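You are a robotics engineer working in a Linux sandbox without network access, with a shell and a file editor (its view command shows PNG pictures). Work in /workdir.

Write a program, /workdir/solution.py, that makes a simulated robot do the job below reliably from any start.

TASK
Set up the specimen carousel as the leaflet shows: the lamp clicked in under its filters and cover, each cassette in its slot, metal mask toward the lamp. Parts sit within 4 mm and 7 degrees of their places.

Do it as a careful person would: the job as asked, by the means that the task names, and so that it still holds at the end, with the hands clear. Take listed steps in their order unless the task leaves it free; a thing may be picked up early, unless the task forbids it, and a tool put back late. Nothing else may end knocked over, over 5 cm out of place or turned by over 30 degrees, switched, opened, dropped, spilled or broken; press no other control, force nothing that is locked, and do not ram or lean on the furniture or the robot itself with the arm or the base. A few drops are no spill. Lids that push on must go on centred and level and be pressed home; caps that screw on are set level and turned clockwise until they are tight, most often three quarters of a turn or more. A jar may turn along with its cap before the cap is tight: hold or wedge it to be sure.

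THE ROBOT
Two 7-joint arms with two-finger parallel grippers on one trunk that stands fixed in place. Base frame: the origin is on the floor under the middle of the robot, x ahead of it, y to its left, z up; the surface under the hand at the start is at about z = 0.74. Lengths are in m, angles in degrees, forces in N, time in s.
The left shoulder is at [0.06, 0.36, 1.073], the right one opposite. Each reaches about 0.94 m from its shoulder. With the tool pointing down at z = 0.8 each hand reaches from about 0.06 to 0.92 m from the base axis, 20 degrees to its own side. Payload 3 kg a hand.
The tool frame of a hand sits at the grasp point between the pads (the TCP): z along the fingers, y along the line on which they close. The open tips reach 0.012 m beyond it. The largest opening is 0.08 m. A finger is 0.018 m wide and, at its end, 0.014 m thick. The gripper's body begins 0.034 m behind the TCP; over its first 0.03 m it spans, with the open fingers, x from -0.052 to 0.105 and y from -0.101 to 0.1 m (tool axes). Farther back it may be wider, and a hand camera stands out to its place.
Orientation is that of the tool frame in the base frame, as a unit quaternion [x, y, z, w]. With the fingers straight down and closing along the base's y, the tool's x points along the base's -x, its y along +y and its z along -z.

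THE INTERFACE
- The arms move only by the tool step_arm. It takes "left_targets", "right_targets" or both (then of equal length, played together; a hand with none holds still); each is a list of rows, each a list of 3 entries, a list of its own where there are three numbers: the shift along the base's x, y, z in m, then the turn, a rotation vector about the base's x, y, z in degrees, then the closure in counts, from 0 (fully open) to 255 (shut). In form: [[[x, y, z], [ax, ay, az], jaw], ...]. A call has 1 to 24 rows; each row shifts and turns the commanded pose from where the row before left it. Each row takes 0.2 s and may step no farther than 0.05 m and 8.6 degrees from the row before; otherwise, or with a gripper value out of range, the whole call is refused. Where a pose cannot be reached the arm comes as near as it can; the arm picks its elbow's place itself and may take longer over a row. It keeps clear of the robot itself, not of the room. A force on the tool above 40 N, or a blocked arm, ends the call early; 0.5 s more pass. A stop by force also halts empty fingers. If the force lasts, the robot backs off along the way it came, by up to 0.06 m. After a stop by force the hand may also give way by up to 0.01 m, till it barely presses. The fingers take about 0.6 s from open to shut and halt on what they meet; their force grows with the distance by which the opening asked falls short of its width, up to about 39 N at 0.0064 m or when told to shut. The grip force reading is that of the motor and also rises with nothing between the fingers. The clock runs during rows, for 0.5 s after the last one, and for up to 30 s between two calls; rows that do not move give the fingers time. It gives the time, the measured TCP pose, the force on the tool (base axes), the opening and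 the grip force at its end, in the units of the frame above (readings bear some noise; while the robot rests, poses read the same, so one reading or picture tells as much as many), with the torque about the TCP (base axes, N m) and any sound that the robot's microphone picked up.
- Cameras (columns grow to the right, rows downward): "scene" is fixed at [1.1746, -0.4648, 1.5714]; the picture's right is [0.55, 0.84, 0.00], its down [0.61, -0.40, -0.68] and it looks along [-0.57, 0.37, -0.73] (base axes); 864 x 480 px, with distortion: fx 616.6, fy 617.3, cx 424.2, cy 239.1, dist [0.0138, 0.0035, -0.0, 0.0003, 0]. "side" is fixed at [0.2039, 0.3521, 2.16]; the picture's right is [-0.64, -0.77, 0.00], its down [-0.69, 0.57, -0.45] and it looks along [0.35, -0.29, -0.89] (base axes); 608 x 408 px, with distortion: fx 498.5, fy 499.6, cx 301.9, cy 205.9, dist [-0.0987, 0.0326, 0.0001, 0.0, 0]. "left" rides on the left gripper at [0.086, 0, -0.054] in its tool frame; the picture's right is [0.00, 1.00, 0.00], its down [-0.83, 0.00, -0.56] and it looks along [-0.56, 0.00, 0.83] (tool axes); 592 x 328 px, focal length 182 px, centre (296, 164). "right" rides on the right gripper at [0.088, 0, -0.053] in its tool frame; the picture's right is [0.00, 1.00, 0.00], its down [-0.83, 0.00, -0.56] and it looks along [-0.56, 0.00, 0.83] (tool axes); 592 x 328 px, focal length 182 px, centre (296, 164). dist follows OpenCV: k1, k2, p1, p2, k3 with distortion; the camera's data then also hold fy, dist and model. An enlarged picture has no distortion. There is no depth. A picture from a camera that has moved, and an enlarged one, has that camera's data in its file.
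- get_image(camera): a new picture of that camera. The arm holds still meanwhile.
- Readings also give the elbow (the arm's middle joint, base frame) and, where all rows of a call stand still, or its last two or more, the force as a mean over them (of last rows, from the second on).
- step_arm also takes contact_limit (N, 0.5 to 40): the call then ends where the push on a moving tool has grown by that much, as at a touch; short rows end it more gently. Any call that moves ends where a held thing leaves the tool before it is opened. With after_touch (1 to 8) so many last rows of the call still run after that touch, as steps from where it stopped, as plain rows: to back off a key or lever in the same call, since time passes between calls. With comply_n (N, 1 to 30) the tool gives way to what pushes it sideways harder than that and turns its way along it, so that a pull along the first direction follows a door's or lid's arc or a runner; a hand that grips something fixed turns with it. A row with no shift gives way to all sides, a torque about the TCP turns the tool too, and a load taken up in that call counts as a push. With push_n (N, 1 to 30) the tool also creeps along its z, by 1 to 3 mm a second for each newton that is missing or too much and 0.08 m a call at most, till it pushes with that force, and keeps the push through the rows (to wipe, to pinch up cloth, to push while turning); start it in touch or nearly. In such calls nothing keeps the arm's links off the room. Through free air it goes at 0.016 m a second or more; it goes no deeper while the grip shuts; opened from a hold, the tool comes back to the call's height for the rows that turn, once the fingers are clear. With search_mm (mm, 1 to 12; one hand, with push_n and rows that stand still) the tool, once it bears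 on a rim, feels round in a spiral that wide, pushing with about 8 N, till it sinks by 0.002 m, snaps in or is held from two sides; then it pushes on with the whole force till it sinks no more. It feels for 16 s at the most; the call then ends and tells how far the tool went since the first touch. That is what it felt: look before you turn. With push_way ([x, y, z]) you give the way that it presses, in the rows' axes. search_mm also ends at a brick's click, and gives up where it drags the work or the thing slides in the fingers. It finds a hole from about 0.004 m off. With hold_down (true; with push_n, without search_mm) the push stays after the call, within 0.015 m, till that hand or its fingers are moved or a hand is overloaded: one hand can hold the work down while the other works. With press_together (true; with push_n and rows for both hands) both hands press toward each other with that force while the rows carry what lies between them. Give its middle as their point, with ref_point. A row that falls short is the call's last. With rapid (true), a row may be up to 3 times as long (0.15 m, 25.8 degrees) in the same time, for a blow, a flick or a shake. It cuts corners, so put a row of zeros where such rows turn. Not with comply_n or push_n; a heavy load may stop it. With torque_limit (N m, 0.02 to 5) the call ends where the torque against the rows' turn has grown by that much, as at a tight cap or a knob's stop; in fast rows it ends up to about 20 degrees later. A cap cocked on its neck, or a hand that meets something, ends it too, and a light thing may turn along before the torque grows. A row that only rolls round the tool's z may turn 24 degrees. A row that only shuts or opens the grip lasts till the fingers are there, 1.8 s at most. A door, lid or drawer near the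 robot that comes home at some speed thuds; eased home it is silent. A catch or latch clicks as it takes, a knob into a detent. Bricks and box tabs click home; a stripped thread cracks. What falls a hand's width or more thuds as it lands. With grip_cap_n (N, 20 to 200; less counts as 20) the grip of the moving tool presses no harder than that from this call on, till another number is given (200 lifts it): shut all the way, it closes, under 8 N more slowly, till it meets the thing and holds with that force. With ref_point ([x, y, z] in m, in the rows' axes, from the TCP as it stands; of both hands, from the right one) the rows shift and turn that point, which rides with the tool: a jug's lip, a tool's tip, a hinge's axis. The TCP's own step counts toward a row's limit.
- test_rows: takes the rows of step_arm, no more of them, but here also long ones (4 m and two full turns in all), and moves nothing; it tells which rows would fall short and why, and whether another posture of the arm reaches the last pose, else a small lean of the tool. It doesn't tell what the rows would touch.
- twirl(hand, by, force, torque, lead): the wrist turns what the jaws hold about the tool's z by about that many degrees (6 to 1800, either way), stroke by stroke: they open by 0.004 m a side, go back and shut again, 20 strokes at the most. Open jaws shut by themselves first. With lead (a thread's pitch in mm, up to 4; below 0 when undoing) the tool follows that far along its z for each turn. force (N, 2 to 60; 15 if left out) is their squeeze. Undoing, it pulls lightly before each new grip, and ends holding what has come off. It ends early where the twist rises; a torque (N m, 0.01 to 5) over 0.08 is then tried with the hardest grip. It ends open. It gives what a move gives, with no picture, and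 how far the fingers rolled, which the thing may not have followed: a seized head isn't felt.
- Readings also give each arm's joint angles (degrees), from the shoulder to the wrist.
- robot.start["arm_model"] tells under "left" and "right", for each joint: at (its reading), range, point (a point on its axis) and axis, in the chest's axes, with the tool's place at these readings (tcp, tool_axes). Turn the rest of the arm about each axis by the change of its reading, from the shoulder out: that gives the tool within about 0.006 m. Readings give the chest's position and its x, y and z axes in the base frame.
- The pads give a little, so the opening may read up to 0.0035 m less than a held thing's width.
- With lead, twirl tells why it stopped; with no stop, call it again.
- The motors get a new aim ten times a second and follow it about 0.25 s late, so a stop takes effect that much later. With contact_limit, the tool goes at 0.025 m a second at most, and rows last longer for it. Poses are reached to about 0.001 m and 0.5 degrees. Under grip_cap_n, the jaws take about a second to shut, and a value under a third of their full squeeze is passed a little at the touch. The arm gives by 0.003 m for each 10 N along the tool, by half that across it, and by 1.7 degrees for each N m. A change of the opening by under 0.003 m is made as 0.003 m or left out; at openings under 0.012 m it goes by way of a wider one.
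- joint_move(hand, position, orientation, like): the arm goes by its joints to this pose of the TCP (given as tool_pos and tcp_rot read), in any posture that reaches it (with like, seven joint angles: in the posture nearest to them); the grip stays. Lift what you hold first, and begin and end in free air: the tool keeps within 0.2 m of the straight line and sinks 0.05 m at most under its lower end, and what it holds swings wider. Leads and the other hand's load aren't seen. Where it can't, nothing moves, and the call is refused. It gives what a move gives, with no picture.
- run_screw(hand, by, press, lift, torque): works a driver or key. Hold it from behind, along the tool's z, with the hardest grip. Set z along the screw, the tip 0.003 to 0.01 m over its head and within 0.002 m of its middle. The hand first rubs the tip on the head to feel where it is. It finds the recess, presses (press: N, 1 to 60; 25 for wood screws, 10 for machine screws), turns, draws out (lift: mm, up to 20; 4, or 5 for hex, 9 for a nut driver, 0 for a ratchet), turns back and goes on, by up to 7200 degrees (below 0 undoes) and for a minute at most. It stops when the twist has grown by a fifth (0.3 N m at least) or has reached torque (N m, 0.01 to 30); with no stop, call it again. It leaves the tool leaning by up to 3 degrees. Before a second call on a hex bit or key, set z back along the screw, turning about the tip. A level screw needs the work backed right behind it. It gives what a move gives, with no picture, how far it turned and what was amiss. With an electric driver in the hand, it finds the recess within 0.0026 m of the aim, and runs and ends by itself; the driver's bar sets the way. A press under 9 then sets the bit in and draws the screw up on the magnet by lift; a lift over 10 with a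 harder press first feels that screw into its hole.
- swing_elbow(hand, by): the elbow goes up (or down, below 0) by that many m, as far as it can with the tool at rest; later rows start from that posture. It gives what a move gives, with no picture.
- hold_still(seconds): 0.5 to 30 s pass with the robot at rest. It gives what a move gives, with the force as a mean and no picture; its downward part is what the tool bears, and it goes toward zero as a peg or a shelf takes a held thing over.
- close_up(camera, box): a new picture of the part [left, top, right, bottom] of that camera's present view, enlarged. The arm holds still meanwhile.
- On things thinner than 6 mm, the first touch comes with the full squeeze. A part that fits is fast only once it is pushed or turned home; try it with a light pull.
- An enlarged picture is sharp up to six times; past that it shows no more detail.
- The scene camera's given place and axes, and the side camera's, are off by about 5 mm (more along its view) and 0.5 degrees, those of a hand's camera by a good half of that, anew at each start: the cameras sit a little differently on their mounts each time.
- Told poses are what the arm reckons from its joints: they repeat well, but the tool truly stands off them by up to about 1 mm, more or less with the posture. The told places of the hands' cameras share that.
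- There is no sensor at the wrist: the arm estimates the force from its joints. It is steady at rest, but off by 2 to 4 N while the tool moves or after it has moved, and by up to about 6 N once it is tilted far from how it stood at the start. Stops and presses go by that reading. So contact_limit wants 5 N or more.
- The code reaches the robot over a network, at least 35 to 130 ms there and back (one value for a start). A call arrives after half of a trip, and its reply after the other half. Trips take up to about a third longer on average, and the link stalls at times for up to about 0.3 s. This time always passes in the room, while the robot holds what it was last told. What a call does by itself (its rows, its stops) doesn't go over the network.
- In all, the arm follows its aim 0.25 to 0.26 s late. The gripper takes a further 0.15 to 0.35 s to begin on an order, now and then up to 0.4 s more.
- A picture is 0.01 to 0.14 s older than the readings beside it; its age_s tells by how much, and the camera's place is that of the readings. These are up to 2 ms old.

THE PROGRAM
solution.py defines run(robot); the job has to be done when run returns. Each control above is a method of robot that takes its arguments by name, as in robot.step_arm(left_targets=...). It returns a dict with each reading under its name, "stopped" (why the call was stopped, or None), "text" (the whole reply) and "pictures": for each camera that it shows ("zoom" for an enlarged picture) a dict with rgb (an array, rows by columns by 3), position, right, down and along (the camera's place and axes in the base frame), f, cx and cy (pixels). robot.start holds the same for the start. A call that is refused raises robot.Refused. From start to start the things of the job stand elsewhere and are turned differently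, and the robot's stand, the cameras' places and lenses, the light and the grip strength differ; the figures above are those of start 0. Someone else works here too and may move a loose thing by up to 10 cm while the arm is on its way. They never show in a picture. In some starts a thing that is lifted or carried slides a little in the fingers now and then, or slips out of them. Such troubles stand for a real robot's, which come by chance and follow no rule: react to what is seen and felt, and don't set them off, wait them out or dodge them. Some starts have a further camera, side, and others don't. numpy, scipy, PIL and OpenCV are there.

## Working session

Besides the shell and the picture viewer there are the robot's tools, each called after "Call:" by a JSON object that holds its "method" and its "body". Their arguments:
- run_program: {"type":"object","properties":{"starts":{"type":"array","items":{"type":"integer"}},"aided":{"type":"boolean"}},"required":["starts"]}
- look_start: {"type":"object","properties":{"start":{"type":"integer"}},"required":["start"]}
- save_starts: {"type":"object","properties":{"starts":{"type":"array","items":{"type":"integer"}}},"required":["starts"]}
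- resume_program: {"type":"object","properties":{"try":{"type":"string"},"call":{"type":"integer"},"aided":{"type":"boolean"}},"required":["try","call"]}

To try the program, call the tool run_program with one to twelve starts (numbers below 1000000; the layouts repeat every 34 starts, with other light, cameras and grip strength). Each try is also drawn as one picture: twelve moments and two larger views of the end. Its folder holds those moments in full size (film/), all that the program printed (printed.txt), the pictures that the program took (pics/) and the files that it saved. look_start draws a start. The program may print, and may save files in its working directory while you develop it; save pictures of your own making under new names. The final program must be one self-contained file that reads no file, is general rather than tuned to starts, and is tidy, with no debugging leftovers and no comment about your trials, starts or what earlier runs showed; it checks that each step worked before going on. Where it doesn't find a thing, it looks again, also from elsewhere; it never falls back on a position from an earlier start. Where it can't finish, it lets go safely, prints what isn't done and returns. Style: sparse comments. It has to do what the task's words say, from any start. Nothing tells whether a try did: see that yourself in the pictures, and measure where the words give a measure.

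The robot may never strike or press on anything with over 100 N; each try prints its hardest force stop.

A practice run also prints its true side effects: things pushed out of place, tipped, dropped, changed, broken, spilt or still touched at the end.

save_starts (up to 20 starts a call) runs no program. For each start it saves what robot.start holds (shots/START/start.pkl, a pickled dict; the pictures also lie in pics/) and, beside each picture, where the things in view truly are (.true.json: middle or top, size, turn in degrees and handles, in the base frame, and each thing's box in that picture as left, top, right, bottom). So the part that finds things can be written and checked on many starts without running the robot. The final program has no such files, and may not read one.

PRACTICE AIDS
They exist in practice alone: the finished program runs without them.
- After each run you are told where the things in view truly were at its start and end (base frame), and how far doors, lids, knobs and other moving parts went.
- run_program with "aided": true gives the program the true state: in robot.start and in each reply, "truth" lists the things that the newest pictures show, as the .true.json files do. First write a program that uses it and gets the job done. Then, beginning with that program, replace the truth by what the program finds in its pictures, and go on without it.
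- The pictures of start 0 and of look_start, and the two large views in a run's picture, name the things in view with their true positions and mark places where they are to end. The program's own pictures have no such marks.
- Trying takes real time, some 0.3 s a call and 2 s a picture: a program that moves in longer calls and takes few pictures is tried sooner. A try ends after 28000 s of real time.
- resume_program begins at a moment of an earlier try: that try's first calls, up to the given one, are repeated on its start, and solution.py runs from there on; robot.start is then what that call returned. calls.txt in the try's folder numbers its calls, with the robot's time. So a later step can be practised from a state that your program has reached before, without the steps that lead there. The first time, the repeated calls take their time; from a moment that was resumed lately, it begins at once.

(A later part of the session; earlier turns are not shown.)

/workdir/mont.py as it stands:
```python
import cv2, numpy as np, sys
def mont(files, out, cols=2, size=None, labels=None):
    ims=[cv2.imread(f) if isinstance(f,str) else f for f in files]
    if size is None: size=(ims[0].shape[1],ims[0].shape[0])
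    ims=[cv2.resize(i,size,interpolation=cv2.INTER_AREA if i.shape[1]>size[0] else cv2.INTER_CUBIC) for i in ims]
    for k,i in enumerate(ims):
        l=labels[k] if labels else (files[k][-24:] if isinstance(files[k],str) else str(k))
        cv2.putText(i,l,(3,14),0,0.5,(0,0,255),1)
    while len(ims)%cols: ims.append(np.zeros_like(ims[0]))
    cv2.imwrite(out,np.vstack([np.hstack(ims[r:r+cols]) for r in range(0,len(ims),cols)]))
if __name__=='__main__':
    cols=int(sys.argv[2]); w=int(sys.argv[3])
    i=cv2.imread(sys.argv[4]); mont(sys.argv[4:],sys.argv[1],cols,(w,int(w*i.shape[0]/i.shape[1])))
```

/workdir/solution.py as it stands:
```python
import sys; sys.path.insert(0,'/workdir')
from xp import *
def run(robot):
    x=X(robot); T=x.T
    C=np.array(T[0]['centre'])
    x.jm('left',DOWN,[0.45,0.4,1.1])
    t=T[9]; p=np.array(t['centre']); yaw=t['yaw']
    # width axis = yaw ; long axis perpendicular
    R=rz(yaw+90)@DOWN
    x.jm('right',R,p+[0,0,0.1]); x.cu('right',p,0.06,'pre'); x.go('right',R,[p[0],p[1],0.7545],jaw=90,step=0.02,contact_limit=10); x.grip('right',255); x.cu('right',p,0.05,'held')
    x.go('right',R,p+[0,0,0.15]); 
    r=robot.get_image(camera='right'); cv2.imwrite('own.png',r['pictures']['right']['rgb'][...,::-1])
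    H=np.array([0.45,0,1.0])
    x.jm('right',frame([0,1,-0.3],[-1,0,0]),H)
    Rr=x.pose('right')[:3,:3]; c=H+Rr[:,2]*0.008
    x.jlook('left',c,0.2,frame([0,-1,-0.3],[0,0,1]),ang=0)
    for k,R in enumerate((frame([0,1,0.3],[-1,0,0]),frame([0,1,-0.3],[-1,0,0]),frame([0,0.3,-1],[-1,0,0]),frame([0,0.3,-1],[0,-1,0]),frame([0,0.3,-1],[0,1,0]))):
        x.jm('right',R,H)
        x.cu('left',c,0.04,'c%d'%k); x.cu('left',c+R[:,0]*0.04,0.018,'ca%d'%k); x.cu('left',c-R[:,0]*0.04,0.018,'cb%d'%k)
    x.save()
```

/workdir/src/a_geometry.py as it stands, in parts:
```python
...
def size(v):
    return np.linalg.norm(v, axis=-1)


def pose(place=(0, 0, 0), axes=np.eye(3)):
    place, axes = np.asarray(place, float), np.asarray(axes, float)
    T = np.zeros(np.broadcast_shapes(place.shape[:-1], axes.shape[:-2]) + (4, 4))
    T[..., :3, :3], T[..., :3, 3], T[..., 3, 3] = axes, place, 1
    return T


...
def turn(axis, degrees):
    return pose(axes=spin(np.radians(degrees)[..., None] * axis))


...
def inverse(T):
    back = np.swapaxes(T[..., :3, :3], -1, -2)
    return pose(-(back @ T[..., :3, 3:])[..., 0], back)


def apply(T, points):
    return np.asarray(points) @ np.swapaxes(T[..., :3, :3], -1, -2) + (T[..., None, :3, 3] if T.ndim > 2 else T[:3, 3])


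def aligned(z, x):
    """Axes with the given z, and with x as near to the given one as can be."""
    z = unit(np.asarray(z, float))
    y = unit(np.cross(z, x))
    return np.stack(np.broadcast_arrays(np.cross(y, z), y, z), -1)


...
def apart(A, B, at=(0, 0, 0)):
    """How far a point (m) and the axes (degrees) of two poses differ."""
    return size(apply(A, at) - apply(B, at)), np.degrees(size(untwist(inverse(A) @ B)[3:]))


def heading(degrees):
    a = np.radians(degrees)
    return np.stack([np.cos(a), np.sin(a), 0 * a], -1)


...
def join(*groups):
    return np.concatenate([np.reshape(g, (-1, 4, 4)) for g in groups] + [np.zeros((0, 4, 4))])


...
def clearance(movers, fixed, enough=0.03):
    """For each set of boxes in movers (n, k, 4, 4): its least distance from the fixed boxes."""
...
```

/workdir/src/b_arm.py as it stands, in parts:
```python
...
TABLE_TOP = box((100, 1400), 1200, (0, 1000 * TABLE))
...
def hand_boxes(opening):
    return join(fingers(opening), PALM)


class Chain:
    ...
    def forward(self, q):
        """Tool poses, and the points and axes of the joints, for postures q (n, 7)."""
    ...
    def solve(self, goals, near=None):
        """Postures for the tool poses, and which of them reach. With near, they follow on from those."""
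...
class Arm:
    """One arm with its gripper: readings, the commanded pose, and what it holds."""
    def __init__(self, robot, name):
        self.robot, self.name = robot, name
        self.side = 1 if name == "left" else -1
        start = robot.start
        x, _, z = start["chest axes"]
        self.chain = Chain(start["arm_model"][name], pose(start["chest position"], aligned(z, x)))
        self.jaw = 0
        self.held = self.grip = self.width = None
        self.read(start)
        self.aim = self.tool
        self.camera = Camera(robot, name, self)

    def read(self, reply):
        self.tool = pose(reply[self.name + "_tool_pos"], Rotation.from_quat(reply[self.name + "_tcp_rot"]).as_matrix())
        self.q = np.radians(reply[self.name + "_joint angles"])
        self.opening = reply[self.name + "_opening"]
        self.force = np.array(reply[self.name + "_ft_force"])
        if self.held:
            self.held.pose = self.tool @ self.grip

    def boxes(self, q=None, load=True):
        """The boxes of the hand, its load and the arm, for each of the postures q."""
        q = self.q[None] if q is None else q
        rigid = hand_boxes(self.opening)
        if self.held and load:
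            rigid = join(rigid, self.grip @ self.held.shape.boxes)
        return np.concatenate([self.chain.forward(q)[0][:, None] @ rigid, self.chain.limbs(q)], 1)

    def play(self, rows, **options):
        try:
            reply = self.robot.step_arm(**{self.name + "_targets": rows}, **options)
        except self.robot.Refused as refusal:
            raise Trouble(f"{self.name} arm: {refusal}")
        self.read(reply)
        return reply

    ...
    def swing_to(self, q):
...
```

View /workdir/v/a.png

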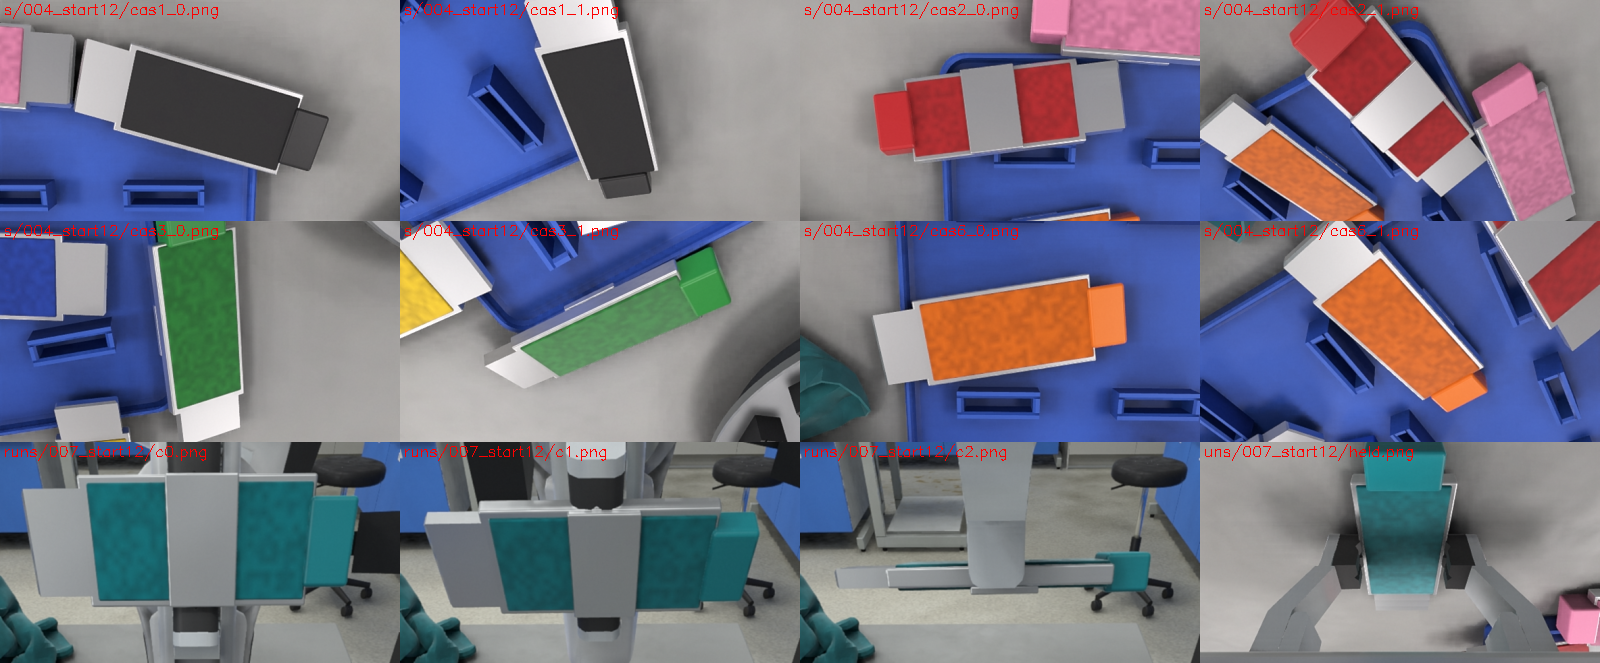

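View /workdir/v/b.png

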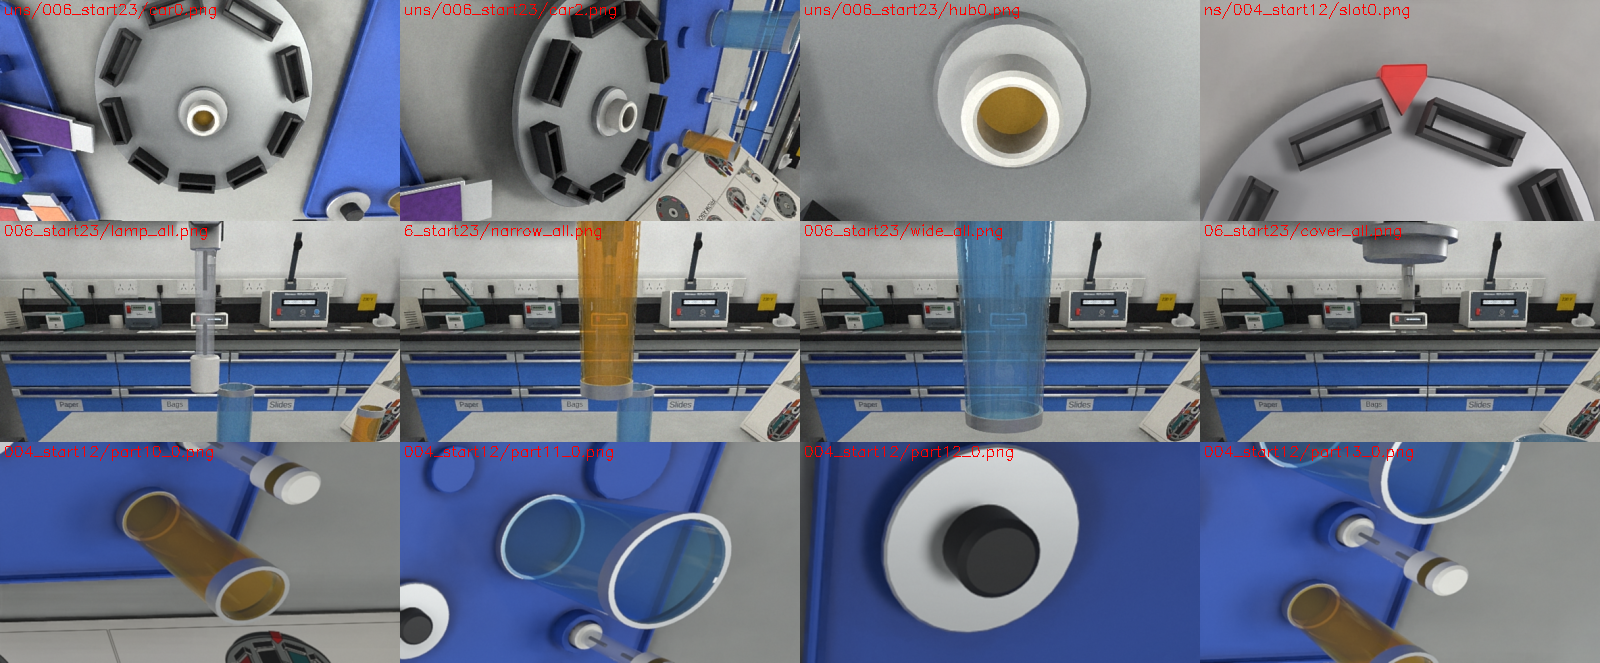

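View /workdir/runs/003_start10/leaf_all.png

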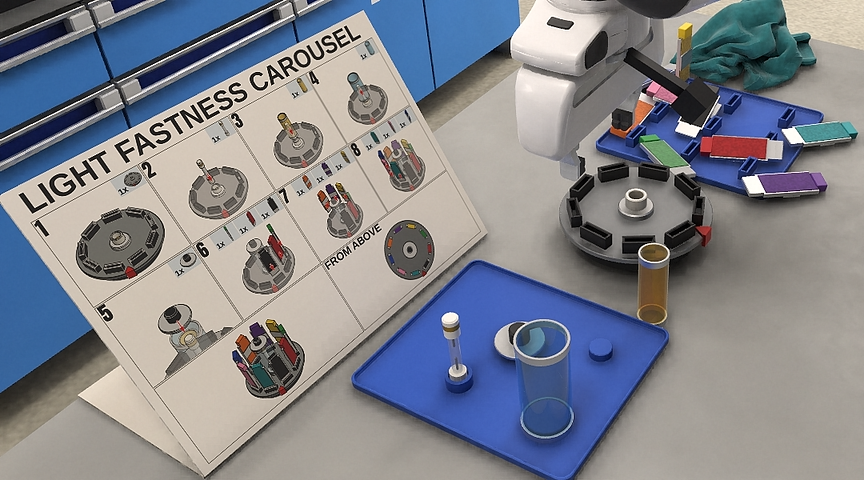

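```bash
cd /workdir; df -h . | tail -1; python3 -c "
import pickle,numpy as np
P,T=pickle.load(open('runs/004_start12/pics.pkl','rb'))
for q in P[:40:4]: print(q['name'],q['rgb'].shape,q['f'],q['cx'],q['cy'],q['along'],q['position'],[k for k in q])
s=pickle.load(open('shots/5/start.pkl','rb'))
print([k for k in s]); 
for k,q in s['pictures'].items(): print(k,{a:b for a,b in q.items() if a!='rgb'},q['rgb'].shape)
print(s['text'][:1500])
"; cat runs/004_start12/calls.txt | head -12; ls runs/004_start12/pics | head; cat runs/004_start12/pics/*zoom.json | head -c 900
```

```text
/dev/vda        252G  1.7G   80G   3% /
car0 (328, 592, 3) 442.4 223.1 243.0 [ 0.3662  0.     -0.9306] [0.6194 0.0597 1.0376] ['position', 'right', 'down', 'along', 'f', 'cx', 'cy', 'age_s', 'rgb', 'name', 'cam', 'tcp']
hub1 (328, 592, 3) 878.3 296.0 429.3 [ 0.2809  0.4871 -0.8269] [0.6371 0.0389 1.0095] ['position', 'right', 'down', 'along', 'f', 'cx', 'cy', 'age_s', 'rgb', 'name', 'cam', 'tcp']
slot2 (328, 592, 3) 765.7 552.5 517.2 [ 0.3789 -0.6572 -0.6515] [0.6059 0.2209 0.9795] ['position', 'right', 'down', 'along', 'f', 'cx', 'cy', 'age_s', 'rgb', 'name', 'cam', 'tcp']
cas1_0 (328, 592, 3) 694.5 299.8 370.0 [ 0.3226  0.0012 -0.9465] [ 0.5508 -0.0667  0.9775] ['position', 'right', 'down', 'along', 'f', 'cx', 'cy', 'age_s', 'rgb', 'name', 'cam', 'tcp']
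cas2_1 (328, 592, 3) 686.5 294.1 373.2 [ 0.4086  0.701  -0.5844] [ 0.5129 -0.3667  0.9348] ['position', 'right', 'down', 'along', 'f', 'cx', 'cy', 'age_s', 'rgb', 'name', 'cam', 'tcp']
cas3_2 (328, 592, 3) 686.5 303.5 373.2 [ 0.4342 -0.7416 -0.5115] [0.7022 0.1008 0.9144] ['position', 'right', 'down', 'along', 'f', 'cx', 'cy', 'age_s', 'rgb', 'name', 'cam', 'tcp']
part10_0 (328, 592, 3) 918.8 -362.5 166.5 [ 0.4871  0.0019 -0.8734] [0.6044 0.2108 1.0837] ['position', 'right', 'down', 'along', 'f', 'cx', 'cy', 'age_s', 'rgb', 'name', 'cam', 'tcp']
part10_1 (328, 592, 3) 1029.7 -360.0 305.4 [ 9.366e-01 -4.000e-04 -3.505e-01] [0.4313 0.2099 0.9731] ['position', 'right', 'down', 'along', 'f', 'cx', 'cy', 'age_s', 'rgb', 'name', 'cam', 'tcp']
part12_2 (328, 592, 3) 1126.9 -121.7 1014.9 [ 0.318  -0.8781 -0.3576] [0.5898 0.4348 0.9717] ['position', 'right', 'down', 'along', 'f', 'cx', 'cy', 'age_s', 'rgb', 'name', 'cam', 'tcp']
['stopped', 'text', 'time', 'left_tool_pos', 'left_tcp_rot', 'left_ft_force', 'left_moment', 'left_opening', 'left_grasp_force', 'left_joint angles', 'left_elbow', 'right_tool_pos', 'right_tcp_rot', 'right_ft_force', 'right_moment', 'right_opening', 'right_grasp_force', 'right_joint angles', 'right_elbow', 'chest position', 'chest axes', 'pictures', 'arm_model']
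scene {'position': array([1.2168, 0.4088, 1.5607]), 'right': array([-0.491 ,  0.8712,  0.    ]), 'down': array([ 0.6382,  0.3597, -0.6807]), 'along': array([-0.593 , -0.3342, -0.7326]), 'f': 462.7, 'cx': 424.2, 'cy': 239.1, 'fy': 463.3, 'dist': array([ 0.0138,  0.0035, -0.    ,  0.0003,  0.    ]), 'model': 'radial', 'age_s': 0.041} (480, 864, 3)
right {'position': array([ 0.5206, -0.2887,  1.1519]), 'right': array([-0.0026,  1.    ,  0.0022]), 'down': array([0.8272, 0.001 , 0.5619]), 'along': array([ 0.5619,  0.0032, -0.8272]), 'f': 182.1, 'cx': 296.0, 'cy': 164.0, 'age_s': 0.052} (328, 592, 3)
left {'position': array([0.4068, 0.1436, 1.0542]), 'right': array([-5.e-04,  1.e+00,  8.e-04]), 'down': array([ 0.8283, -0.    ,  0.5603]), 'along': array([ 0.5603,  0.001 , -0.8283]), 'f': 182.1, 'cx': 296.0, 'cy': 164.0, 'age_s': 0.036} (328, 592, 3)
side {'position': array([0.2745, 0.4757, 2.123 ]), 'right': array([-0.7711, -0.6367,  0.    ]), 'down': array([-0.5752,  0.6967, -0.4286]), 'along': array([ 0.2729, -0.3305, -0.9035]), 'f': 498.5, 'cx': 301.9, 'cy': 205.9, 'fy': 499.6, 'dist': array([-0.0987,  0.0326,  0.0001,  0.    ,  0.    ]), 'model': 'radial', 'age_s': 0.053} (408, 608, 3)
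time: 0.0
left_tool_pos: [0.4925, 0.1434, 0.9997]
left_tcp_rot: [-0.001, 1.0, 0.0, -0.001]
left_ft_force: [0.0, 0.0, 0.0]
left_moment: [0.0, 0.0, 0.0]
left_opening: 0.0799
left_grasp_force: 0.0
left_joint angles: [21.5, -5.5, 5.0, 136.4, 0.7, 49.3, 26.1]
left_elbow: [0.1051, 0.334, 1.3952]
right_tool_pos: [0.6065, -0.2882, 1.097]
right_tcp_rot: [-0.002, 1.0, 0.001, 0.0]
right_ft_force: [0.0, 0.0, 0.0]
right_moment: [0.0, 0.0, 0.0]
right_opening: 0.0799
right_grasp_force: 0.1
right_joint angles: [4.5, -0.5, 3.0, 115.2, 0.1, 65.3, 7.2]
right_elbow: [0.139, -0.35, 1.3898]
chest position: [0.0002, -0.0, 1.0729]
chest axes: [[1.0, 0.0, 0.0], [0.0, 1.0, 0.0], [0.0, 0.0, 1.0]]
1 1.4 s step_arm
2 4.2 s step_arm
3 4.3 s close_up
4 4.3 s close_up
5 4.4 s close_up
6 6.6 s step_arm
7 6.7 s close_up
8 6.7 s close_up
9 6.8 s close_up
10 10.7 s step_arm
11 10.8 s close_up
12 10.8 s close_up
000_left.json
000_left.png
000_right.json
000_right.png
000_scene.json
000_scene.png
000_side.json
000_side.png
003_zoom.json
003_zoom.png
{"position": [0.6194, 0.0597, 1.0376], "right": [0.0027, 1.0, 0.0011], "down": [0.9306, -0.0029, 0.3661], "along": [0.3662, 0.0, -0.9306], "f": 442.4, "cx": 223.1, "cy": 243.0, "age_s": 0.029}{"position": [0.6192, 0.0597, 1.0378], "right": [0.0027, 1.0, 0.0012], "down": [0.9304, -0.0029, 0.3666], "along": [0.3666, 0.0001, -0.9304], "f": 979.1, "cx": 134.7, "cy": 338.8, "age_s": 0.023}{"position": [0.6192, 0.0597, 1.038], "right": [0.0027, 1.0, 0.0014], "down": [0.9303, -0.0031, 0.3668], "along": [0.3669, 0.0003, -0.9303], "f": 865.6, "cx": 141.5, "cy": 603.7, "age_s": 0.027}{"position": [0.6371, 0.039, 1.0095], "right": [-0.8666, 0.499, 0.0001], "down": [0.4127, 0.7166, 0.5622], "along": [0.2804, 0.4872, -0.827], "f": 395.5, "cx": 294.9, "cy": 282.4, "age_s": 0.034}{"position":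 [0.6371, 0.0389, 1.0095], "right": [-0.866, 0.4999, 0.0003], "down": [0.4135, 0.716, 0.5623], "along": [0.2809,
```

```bash
cd /workdir; python3 mont.py v/a.png 4 480 $(for i in 1 2 3 5 7 9 14 15 18 21 25 30; do echo shots/$i/pics/000_scene.png; done)
```

```text
(no output)
```

View /workdir/v/a.png

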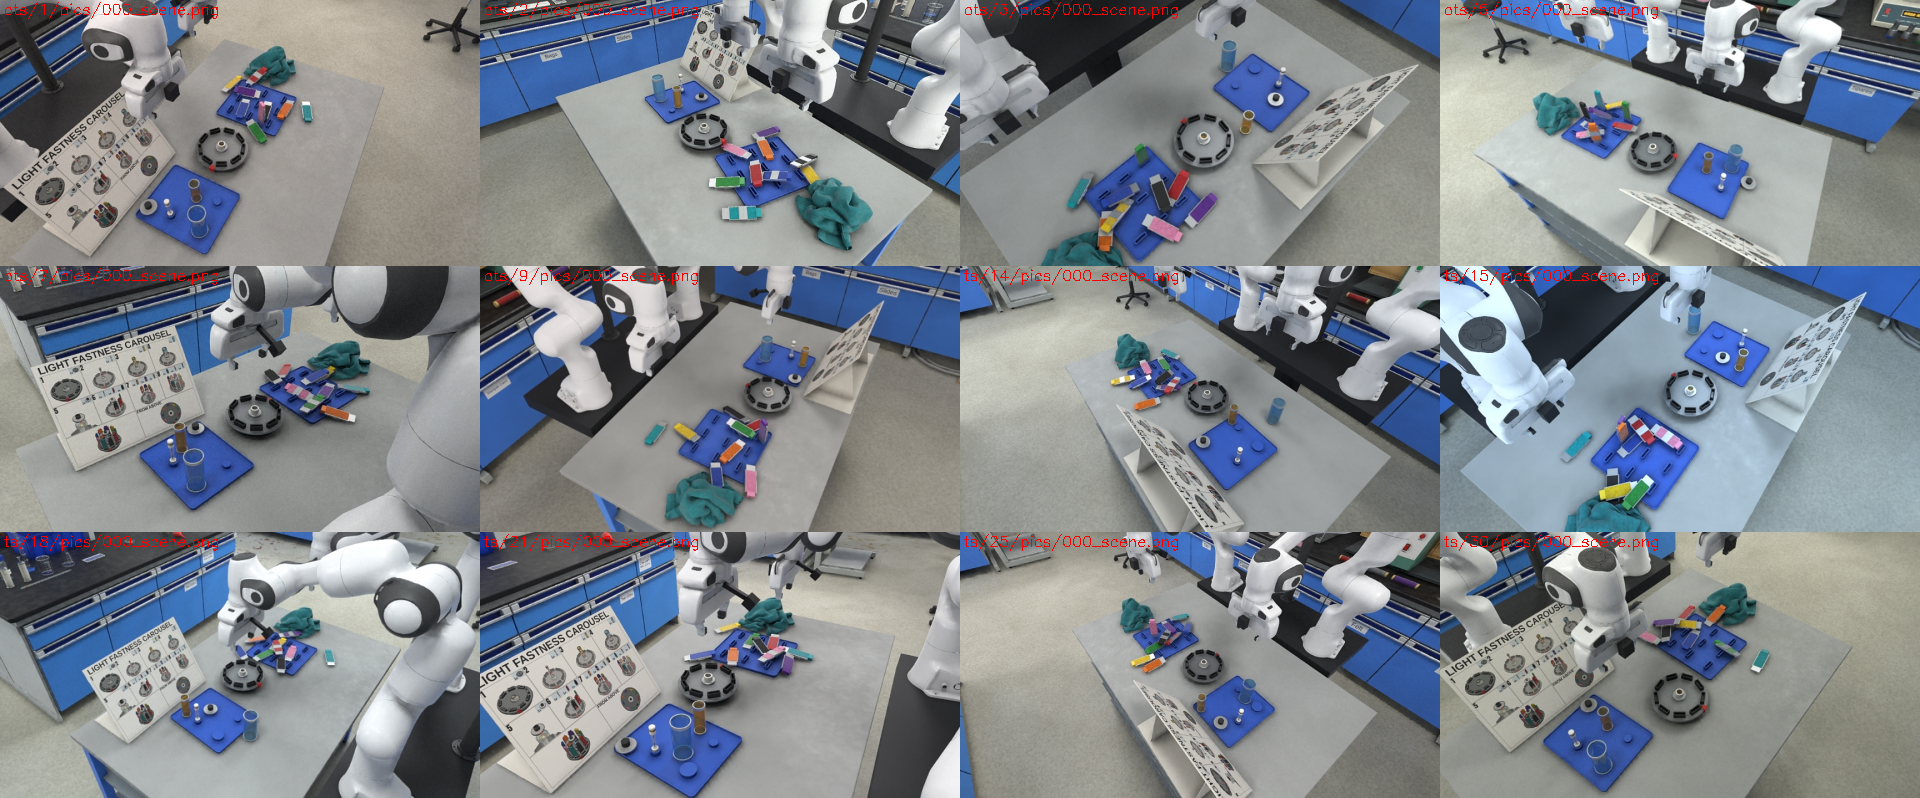

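```bash
cd /workdir
cat > build.py <<'EOF'
import glob,sys
def source():
    return "\n\n".join(open(f).read().rstrip("\n")+"\n" for f in sorted(glob.glob('/workdir/src/*.py')))
if __name__=='__main__':
    s=source(); open('/workdir/lib.py','w').write(s)
    if 'final' in sys.argv: open('/workdir/solution.py','w').write(s)
    print(len(s.split('\n')),'lines')
EOF
python3 - <<'EOF'
import re
p='/workdir/src/b_arm.py'
s=open(p).read()
s=s.replace('''    def play(self, rows, **options):''','''    def route(self, goal, fixed, margin=0.02):
        """Postures that lead to the goal by moves that are straight in the joints and stay clear; or None."""
        ends = np.array([self.q, goal])
        tools = self.chain.forward(ends)[0]
        lifts = [pose(Z * up + X * back) @ tools for up, back in ((0.06, 0), (0.12, -0.03), (0.22, -0.08))]
        above, reached = self.chain.solve(join(*lifts), np.tile(ends, (3, 1)))
        rests = self.rest[None].repeat(2, 0)
        rests[:, 6] = ends[:, 6]
        between = self.q + RANDOM.random((12, 7)) * (goal - self.q) - RANDOM.random((12, 1)) * [0, 0.5, 0, 0, 0, 0, 0]
        nodes = np.concatenate([ends, above[reached], rests, between])
        room = np.minimum(margin, 0.7 * clearance(self.boxes(ends), fixed))

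        def free(a, b):
            share = np.linspace(0, 1, int(np.abs(nodes[a] - nodes[b]).max() / 0.04) + 3)[:, None]
            q = nodes[a] + share * (nodes[b] - nodes[a])
            path = self.chain.forward(q)[0][:, :3, 3]
            bulge = size(path - path[0] - share * (path[-1] - path[0])).max()
            if bulge > 0.18 or path[:, 2].min() < path[[0, -1], 2].min() - 0.04:
                return False
            needed = np.minimum(margin, (room + 0.1 * size(path[:, None] - tools[:, :3, 3])).min(1))
            return (clearance(self.boxes(q), fixed) >= needed)[1:].all()

        def cost(a, b):
            return 0 if a == b else 0.7 + np.abs(nodes[a] - nodes[b]).max()

        queue, done = [(0, 0, [0])], set()
        while queue:
            _, spent, trail = heapq.heappop(queue)
            here = trail[-1]
            if here in done or (here and not free(trail[-2], here)):
                continue
            if here == 1:
                return nodes[trail[1:]]
            done.add(here)
            for k in set(range(len(nodes))) - done:
                heapq.heappush(queue, (spent + cost(here, k) + cost(k, 1), spent + cost(here, k), trail + [k]))
        return None

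    def play(self, rows, **options):''')
s=s.replace('''        self.jaw = 0
''','''        self.rest = self.chain.solve(pose([[0.36, 0.5 * self.side, 1.16]], aligned(-Z, -X)))[0][0]
        self.jaw = 0
''')
open(p,'w').write(s)
EOF
cat > src/c_camera.py <<'EOF'
# ---------------------------------------------------------------- pictures

def picture_pose(picture):
    return pose(picture["position"], aligned(picture["along"], picture["right"]))


class View:
    """A pinhole picture, with the boxes of the robot that stood in it."""

    def __init__(self, rgb, told, f, centre, camera, blockers):
        self.rgb, self.told, self.f, self.centre = rgb, told, f, np.asarray(centre)
        self.camera, self.blockers = camera, blockers


class Camera:
    """A hand camera. Its told pose is put right by offset, and its colours by gain."""

    def __init__(self, robot, name, arm):
        self.robot, self.name, self.arm = robot, name, arm
        first = robot.start["pictures"][name]
        self.mount = inverse(arm.tool) @ picture_pose(first)
        self.f, self.centre = first["f"], np.array([first["cx"], first["cy"]])
        self.extent = np.array(first["rgb"].shape[1::-1])
        self.offset, self.gain = np.eye(4), np.ones(3)

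    def enlarge(self, corner, width):
        extent = np.round(self.extent * np.clip(width / self.extent[0], 1 / 6, 1))
        corner = np.clip(np.round(corner), 0, self.extent - extent)
        frame = [int(v) for v in (*corner, *(corner + extent))]
        return self.robot.close_up(camera=self.name, box=frame)["pictures"]["zoom"]

    def shoot(self, points, blockers):
        """An enlarged view that holds the points."""
        local = apply(inverse(self.arm.tool @ self.mount), points)
        pixels = np.clip(self.centre + self.f * local[:, :2] / np.maximum(local[:, 2:], 0.02), 0, self.extent)
        share = np.clip((np.ptp(pixels, axis=0) / self.extent).max() * 1.1 + 0.03, 1 / 6, 1)
        tile = self.enlarge((pixels.min(0) + pixels.max(0) - share * self.extent) / 2, share * self.extent[0])
        return View(tile["rgb"], picture_pose(tile), tile["f"], (tile["cx"] - 0.5, tile["cy"] - 0.5), self, blockers)

    def panorama(self, blockers, zoom=3):
        """The part of the picture that the hand leaves free, pieced together from enlarged ones."""
        step = self.extent // zoom - 2
        rgb = np.zeros((2 * step[1] * zoom, 3 * step[0] * zoom, 3), np.uint8)
        f, centre = zoom * self.f, zoom * self.centre - 0.5
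        for cell in itertools.product(range(3), range(2)):
            tile = self.enlarge(cell * step - 1, self.extent[0] / zoom)
            scale = f / tile["f"]
            shift = centre - scale * np.array([tile["cx"] - 0.5, tile["cy"] - 0.5]) - cell * step * zoom
            (left, top), (width, height) = cell * step * zoom, step * zoom
            rgb[top:top + height, left:left + width] = cv2.warpAffine(
                tile["rgb"], np.c_[scale * np.eye(2), shift], (int(width), int(height)),
                flags=cv2.INTER_CUBIC, borderMode=cv2.BORDER_REPLICATE)
        return View(rgb, picture_pose(tile), f, centre, self, blockers)
EOF
python3 build.py
cat > t_kin.py <<'EOF'
import pickle,time
from lib import *
class R: pass
r=R(); r.start=pickle.load(open('shots/5/start.pkl','rb'))
np.set_printoptions(precision=3,suppress=True,linewidth=150)
for n in ('left','right'):
    a=Arm(r,n)
    print(apart(a.chain.forward(a.q[None])[0][0],a.tool),np.degrees(a.rest),a.camera.mount)
    for az in range(0,360,30):
        c=np.array([0.63,0.23*a.side,0.75]); d=heading(az)*np.sin(np.radians(24))-Z*np.cos(np.radians(24))
        Rm=pose(axes=aligned(d,-heading(az)))@turn(Y,20)
        T=pose(c-0.46*d-Rm[:3,:3]@a.camera.mount[:3,3],Rm[:3,:3])
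        t=time.time(); q,ok=a.chain.solve(T[None]); t1=time.time()-t
        t=time.time(); ro=a.route(q[0],TABLE_TOP)
        print(az,T[:3,3],T[:3,2],np.degrees(q[0]).round(),ok,round(t1,3),None if ro is None else len(ro),round(time.time()-t,3))
EOF
python3 t_kin.py
```

```text
431 lines
(np.float64(0.0010613922605023376), np.float64(0.12490355135553606)) [-25.038 -41.948   0.    143.504  -0.006  78.44  -25.029] [[-0.001 -0.827 -0.562  0.086]
 [ 1.    -0.002 -0.     0.   ]
 [-0.001 -0.562  0.827 -0.054]
 [ 0.     0.     0.     1.   ]]
0 [0.532 0.23  1.122] [ 0.07   0.    -0.998] [ 16. -14.   0. 128.  -1.  63.  16.] [ True] 0.008 1 0.007
30 [0.546 0.181 1.122] [ 0.06   0.035 -0.998] [ 21.  -9.   0. 121.  -3.  65.  53.] [ True] 0.008 1 0.007
60 [0.581 0.145 1.122] [ 0.035  0.06  -0.998] [ 24.   1.  -0. 110.  -4.  69.  85.] [ True] 0.01 1 0.007
90 [0.63  0.132 1.122] [ 0.     0.07  -0.998] [ 30.  11.  -8.  97.  -2.  74. 113.] [ True] 0.008 1 0.007
120 [0.679 0.146 1.122] [-0.035  0.06  -0.998] [ -26.   34.   63.   82.  -32.   86. -203.] [ True] 0.008 1 0.007
150 [0.715 0.181 1.122] [-0.06   0.035 -0.998] [  16.   26.   -0.   74.   -1.   84. -194.] [ True] 0.008 1 0.007
180 [0.728 0.23  1.122] [-0.07   0.    -0.998] [  11.   26.    0.   74.    1.   84. -169.] [ True] 0.008 1 0.007
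210 [0.714 0.279 1.122] [-0.06  -0.035 -0.998] [   6.   21.    0.   82.    2.   80. -144.] [ True] 0.008 1 0.007
240 [0.679 0.315 1.122] [-0.035 -0.06  -0.998] [   3.   12.    0.   95.    4.   75. -118.] [ True] 0.009 1 0.012
270 [0.63  0.328 1.122] [-0.    -0.07  -0.998] [  2.   2.   0. 109.   4.  69. -89.] [ True] 0.014 1 0.011
300 [0.581 0.314 1.122] [ 0.035 -0.06  -0.998] [  4.  -8.  -0. 120.   4.  65. -58.] [ True] 0.013 1 0.01
330 [0.545 0.279 1.122] [ 0.06  -0.035 -0.998] [  9. -14.  -0. 127.   2.  63. -22.] [ True] 0.013 1 0.01
(np.float64(0.0004364898195949911), np.float64(0.055400782682970114)) [-25.035 -41.938  -0.    143.498   0.002  78.443 -25.041] [[-0.001 -0.827 -0.562  0.086]
 [ 1.    -0.001 -0.001 -0.   ]
 [-0.    -0.562  0.827 -0.055]
 [ 0.     0.     0.     1.   ]]
0 [ 0.532 -0.23   1.121] [ 0.07   0.    -0.998] [ 16. -14.   0. 128.  -1.  63.  16.] [ True] 0.013 1 0.01
30 [ 0.545 -0.279  1.121] [ 0.06   0.035 -0.998] [  9. -14.  -0. 127.   2.  63. -22.] [ True] 0.013 1 0.01
60 [ 0.581 -0.314  1.121] [ 0.035  0.06  -0.998] [  4.  -7.  -0. 120.   4.  65. -58.] [ True] 0.015 1 0.011
90 [ 0.63  -0.328  1.121] [ 0.     0.07  -0.998] [  2.   2.   0. 109.   4.  69. -89.] [ True] 0.014 1 0.011
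120 [ 0.679 -0.315  1.121] [-0.035  0.06  -0.998] [   3.   12.    0.   95.    4.   75. -118.] [ True] 0.014 1 0.011
150 [ 0.714 -0.279  1.121] [-0.06   0.035 -0.998] [   6.   21.    0.   82.    2.   80. -144.] [ True] 0.014 1 0.01
180 [ 0.728 -0.23   1.121] [-0.07   0.    -0.998] [  11.   26.    0.   74.    1.   84. -169.] [ True] 0.015 1 0.012
210 [ 0.715 -0.181  1.121] [-0.06  -0.035 -0.998] [  16.   26.   -0.   74.   -1.   84. -194.] [ True] 0.008 1 0.007
240 [ 0.679 -0.146  1.121] [-0.035 -0.06  -0.998] [ -26.   34.   63.   82.  -32.   86. -203.] [ True] 0.015 1 0.012
270 [ 0.63  -0.132  1.121] [-0.    -0.07  -0.998] [ 30.  11.  -8.  97.  -2.  74. 113.] [ True] 0.012 1 0.011
300 [ 0.581 -0.145  1.121] [ 0.035 -0.06  -0.998] [ 24.   1.  -0. 110.  -4.  69.  85.] [ True] 0.012 1 0.009
330 [ 0.546 -0.181  1.121] [ 0.06  -0.035 -0.998] [ 21.  -9.   0. 121.  -3.  65.  53.] [ True] 0.012 1 0.011
```

```bash
cd /workdir; mkdir -p data; cat > collect.py <<'EOF'
import sys,os,pickle,time; sys.path.insert(0,'/workdir')
from lib import *
def run(robot):
    t0=time.time()
    arms={n:Arm(robot,n) for n in('left','right')}; truth=list(robot.start['truth']); out=[]
    leaf=[t for t in truth if t['name']=='leaflet'][0]
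    L=pose(leaf['centre'])@turn(Z,leaf['yaw'])
    fixed=join(box((100,1400),1200,(0,865)),L@box(215,105,140))
    other=lambda a:arms['left' if a.name=='right' else 'right']
    def go(a,q):
        r=a.route(q,join(fixed,other(a).boxes()))
        if r is None: print('no route'); return False
        for w in r: a.swing_to(w)
        return True
    def aim(a,c,az,tilt,dist):
        d=heading(az)*np.sin(np.radians(tilt))-Z*np.cos(np.radians(tilt))
        R=(pose(axes=aligned(d,-heading(az)))@turn(Y,20))[:3,:3]
        return pose(c-dist*d-R@a.camera.mount[:3,3],R)
    def reach(a,T):
        q,ok=a.chain.solve(T[None])
        return ok[0] and clearance(a.boxes(q),join(fixed,other(a).boxes()))[0]>0.015 and go(a,q[0])
    def keep(a,v,tag):
        out.append(dict(tag=tag,png=cv2.imencode('.png',v.rgb)[1],told=v.told,f=v.f,centre=v.centre,cam=a.name,blockers=v.blockers,tool=a.tool))
    corners=np.array(list(itertools.product((-1,1),repeat=3)))
    C=np.array(truth[0]['centre']); best=None
    go(arms['right'],arms['right'].rest)
    for a in arms.values():
        bl=lambda:join(hand_boxes(a.opening)[None][0].copy()*0+a.tool@hand_boxes(a.opening),other(a).boxes())
        for az in (80,0,-90,-180):
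            if reach(a,aim(a,np.array([0.63,0.23*a.side,0.75]),az*a.side,24,0.46)):
                keep(a,a.camera.panorama(bl()),'survey')
                eye=(a.tool@a.camera.mount)
                if az==(0 if L[0,3]>0.6 else -180) and a.side*L[1,3]>0:
                    keep(a,a.camera.shoot(apply(L,corners*[0.12,0.02,0.08]),bl()),'leaflet')
        for az,tilt in ((-150,30),(-45,40),(60,30)):
            if reach(a,aim(a,C,az*a.side,tilt,0.25)): keep(a,a.camera.shoot(C+corners*[0.08,0.08,0.01],bl()),'carousel')
        mine=[k for k in range(1,14) if k<len(truth) and (truth[k]['centre'][1]-C[1])*a.side>0]
        for k in np.random.permutation(mine)[:4]:
            t=truth[k]; p=np.array(t['centre'])
            for flip in (0,180):
                yaw=(t['yaw']+90+90)%180-90+flip if k<10 else flip
                if reach(a,pose([p[0],p[1],max(0.9,t['foot_top_z'][1]+0.08)],aligned(-Z,-heading(yaw)))):
                    keep(a,a.camera.shoot(p+corners*0.05,bl()),'near%d'%k); break
        go(a,a.rest)
    pickle.dump((truth,out),open('/workdir/data/%s.pkl'%os.getcwd().split('start')[-1],'wb'))
    print(len(out),'views',round(time.time()-t0),'s')
EOF
cp collect.py solution.py
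```

```text
(no output)
```

Call:
{"method": "run_program", "body": {"starts": [0,1], "aided": true}}

```text
start 0: the program ran to its end; ended at 74 s after 84 calls; force stops 0; side effects: none; picture: runs/008_start0/film.png
truly, at the start (base frame, m): specimen carousel middle [0.655, -0.04, 0.769], turned -84.0 degrees; panel cassette middle [0.747, -0.379, 0.754], turned -174.0 degrees; swatch cassette middle [0.619, -0.453, 0.757], turned -167.0 degrees; swatch cassette middle [0.762, -0.315, 0.764], turned 106.0 degrees; swatch cassette middle [0.681, -0.243, 0.753], turned -16.0 degrees; swatch cassette middle [0.618, -0.185, 0.752], turned -104.0 degrees; swatch cassette middle [0.515, -0.226, 0.756], turned 171.0 degrees; swatch cassette middle [0.778, -0.238, 0.752], turned 167.0 degrees; swatch cassette middle [0.589, -0.292, 0.751], turned 13.0 degrees; swatch cassette middle [0.521, -0.454, 0.753], turned 15.0 degrees; narrow filter middle [0.661, 0.171, 0.792], turned -41.0 degrees; wide filter middle [0.405, 0.194, 0.796], turned -100.0 degrees; lamp cover middle [0.734, 0.17, 0.759], turned -1.0 degrees; xenon lamp middle [0.665, 0.255, 0.791], turned -90.0 degrees; parts tray middle [0.635, 0.2, 0.749], turned -90.0 degrees; leaflet middle [0.89, 0.255, 0.873], turned -90.0 degrees
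truly, at the end (base frame, m): specimen carousel middle [0.655, -0.04, 0.769], turned -84.0 degrees; panel cassette middle [0.747, -0.379, 0.754], turned -174.0 degrees; swatch cassette middle [0.619, -0.453, 0.757], turned -167.0 degrees; swatch cassette middle [0.762, -0.315, 0.764], turned 106.0 degrees; swatch cassette middle [0.681, -0.243, 0.753], turned -16.0 degrees; swatch cassette middle [0.618, -0.185, 0.752], turned -104.0 degrees; swatch cassette middle [0.515, -0.226, 0.756], turned 171.0 degrees; swatch cassette middle [0.778, -0.238, 0.752], turned 167.0 degrees; swatch cassette middle [0.589, -0.292, 0.751], turned 13.0 degrees; swatch cassette middle [0.521, -0.454, 0.753], turned 15.0 degrees; narrow filter middle [0.661, 0.171, 0.792], turned -41.0 degrees; wide filter middle [0.405, 0.194, 0.796], turned -100.0 degrees; lamp cover middle [0.734, 0.17, 0.759], turned -1.0 degrees; xenon lamp middle [0.665, 0.255, 0.791], turned -90.0 degrees
21 views 45 s

start 1: the program ran to its end; ended at 83 s after 85 calls; force stops 0; side effects: none; picture: runs/008_start1/film.png
truly, at the start (base frame, m): specimen carousel middle [0.655, 0.031, 0.769], turned 9.0 degrees; panel cassette middle [0.709, 0.291, 0.751], turned 11.0 degrees; swatch cassette middle [0.592, 0.46, 0.763], turned -18.0 degrees; swatch cassette middle [0.724, 0.177, 0.754], turned 55.0 degrees; swatch cassette middle [0.513, 0.375, 0.751], turned 168.0 degrees; swatch cassette middle [0.598, 0.352, 0.758], turned -80.0 degrees; swatch cassette middle [0.778, 0.336, 0.754], turned -1.0 degrees; swatch cassette middle [0.623, 0.262, 0.751], turned 12.0 degrees; swatch cassette middle [0.72, 0.222, 0.801], turned 145.0 degrees; swatch cassette middle [0.856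, 0.373, 0.746], turned 24.0 degrees; narrow filter middle [0.675, -0.17, 0.792], turned -137.0 degrees; wide filter middle [0.74, -0.255, 0.801], turned 90.0 degrees; lamp cover middle [0.56, -0.267, 0.759], turned -84.0 degrees; xenon lamp middle [0.635, -0.255, 0.791], turned 90.0 degrees; leaflet middle [0.409, -0.255, 0.873], turned 90.0 degrees; parts tray middle [0.665, -0.2, 0.749], turned 90.0 degrees
truly, at the end (base frame, m): specimen carousel middle [0.655, 0.031, 0.769], turned 9.0 degrees; panel cassette middle [0.709, 0.291, 0.751], turned 11.0 degrees; swatch cassette middle [0.592, 0.46, 0.763], turned -18.0 degrees; swatch cassette middle [0.724, 0.177, 0.754], turned 55.0 degrees; swatch cassette middle [0.513, 0.375, 0.751], turned 168.0 degrees; swatch cassette middle [0.598, 0.352, 0.758], turned -80.0 degrees; swatch cassette middle [0.778, 0.336, 0.754], turned -1.0 degrees; swatch cassette middle [0.623, 0.262, 0.751], turned 12.0 degrees; swatch cassette middle [0.72, 0.222, 0.801], turned 145.0 degrees; swatch cassette middle [0.856, 0.373, 0.746], turned 24.0 degrees; narrow filter middle [0.675, -0.17, 0.792], turned -137.0 degrees; wide filter middle [0.74, -0.255, 0.801], turned 90.0 degrees; lamp cover middle [0.56, -0.267, 0.759], turned -84.0 degrees; xenon lamp middle [0.635, -0.255, 0.791], turned 90.0 degrees; leaflet middle [0.409, -0.255, 0.873], turned 90.0 degrees
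21 views 47 s
```

```bash
cd /workdir; ls -la data runs
```

```text
data:
total 28784
drwxr-xr-x  2 agent agent     4096 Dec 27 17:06 .
drwxr-xr-x 10 agent agent     4096 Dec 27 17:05 ..
-rw-r--r--  1 agent agent 14162031 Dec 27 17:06 0.pkl
-rw-r--r--  1 agent agent 15302360 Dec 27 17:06 1.pkl

runs:
total 36
drwxr-xr-x  9 agent agent 4096 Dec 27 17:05 .
drwxr-xr-x 10 agent agent 4096 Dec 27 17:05 ..
drwxr-xr-x  4 agent agent 4096 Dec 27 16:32 003_start10
drwxr-xr-x  4 agent agent 4096 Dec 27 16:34 004_start12
drwxr-xr-x  4 agent agent 4096 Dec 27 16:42 005_start23
drwxr-xr-x  4 agent agent 4096 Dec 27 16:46 006_start23
drwxr-xr-x  4 agent agent 4096 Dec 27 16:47 007_start12
drwxr-xr-x  4 agent agent 4096 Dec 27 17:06 008_start0
drwxr-xr-x  4 agent agent 4096 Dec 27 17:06 008_start1
```

```bash
cd /workdir; cat > ds.py <<'EOF'
import pickle,cv2,numpy as np
from mont import mont
def raw(s):
    T,V=pickle.load(open('/workdir/data/%d.pkl'%s,'rb'))
    for v in V: v['rgb']=cv2.imdecode(v['png'],1)
    return T,V
EOF
python3 -c "
from ds import *
T,V=raw(0)
mont([v['rgb'][...,::-1].copy() for v in V if v['tag']=='survey'],'v/a.png',2,(960,352))
W=[v for v in V if v['tag']!='survey']
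mont([v['rgb'][...,::-1].copy() for v in W],'v/b.png',4,(440,244),[v['tag'] for v in W])
"
```

```text
(no output)
```

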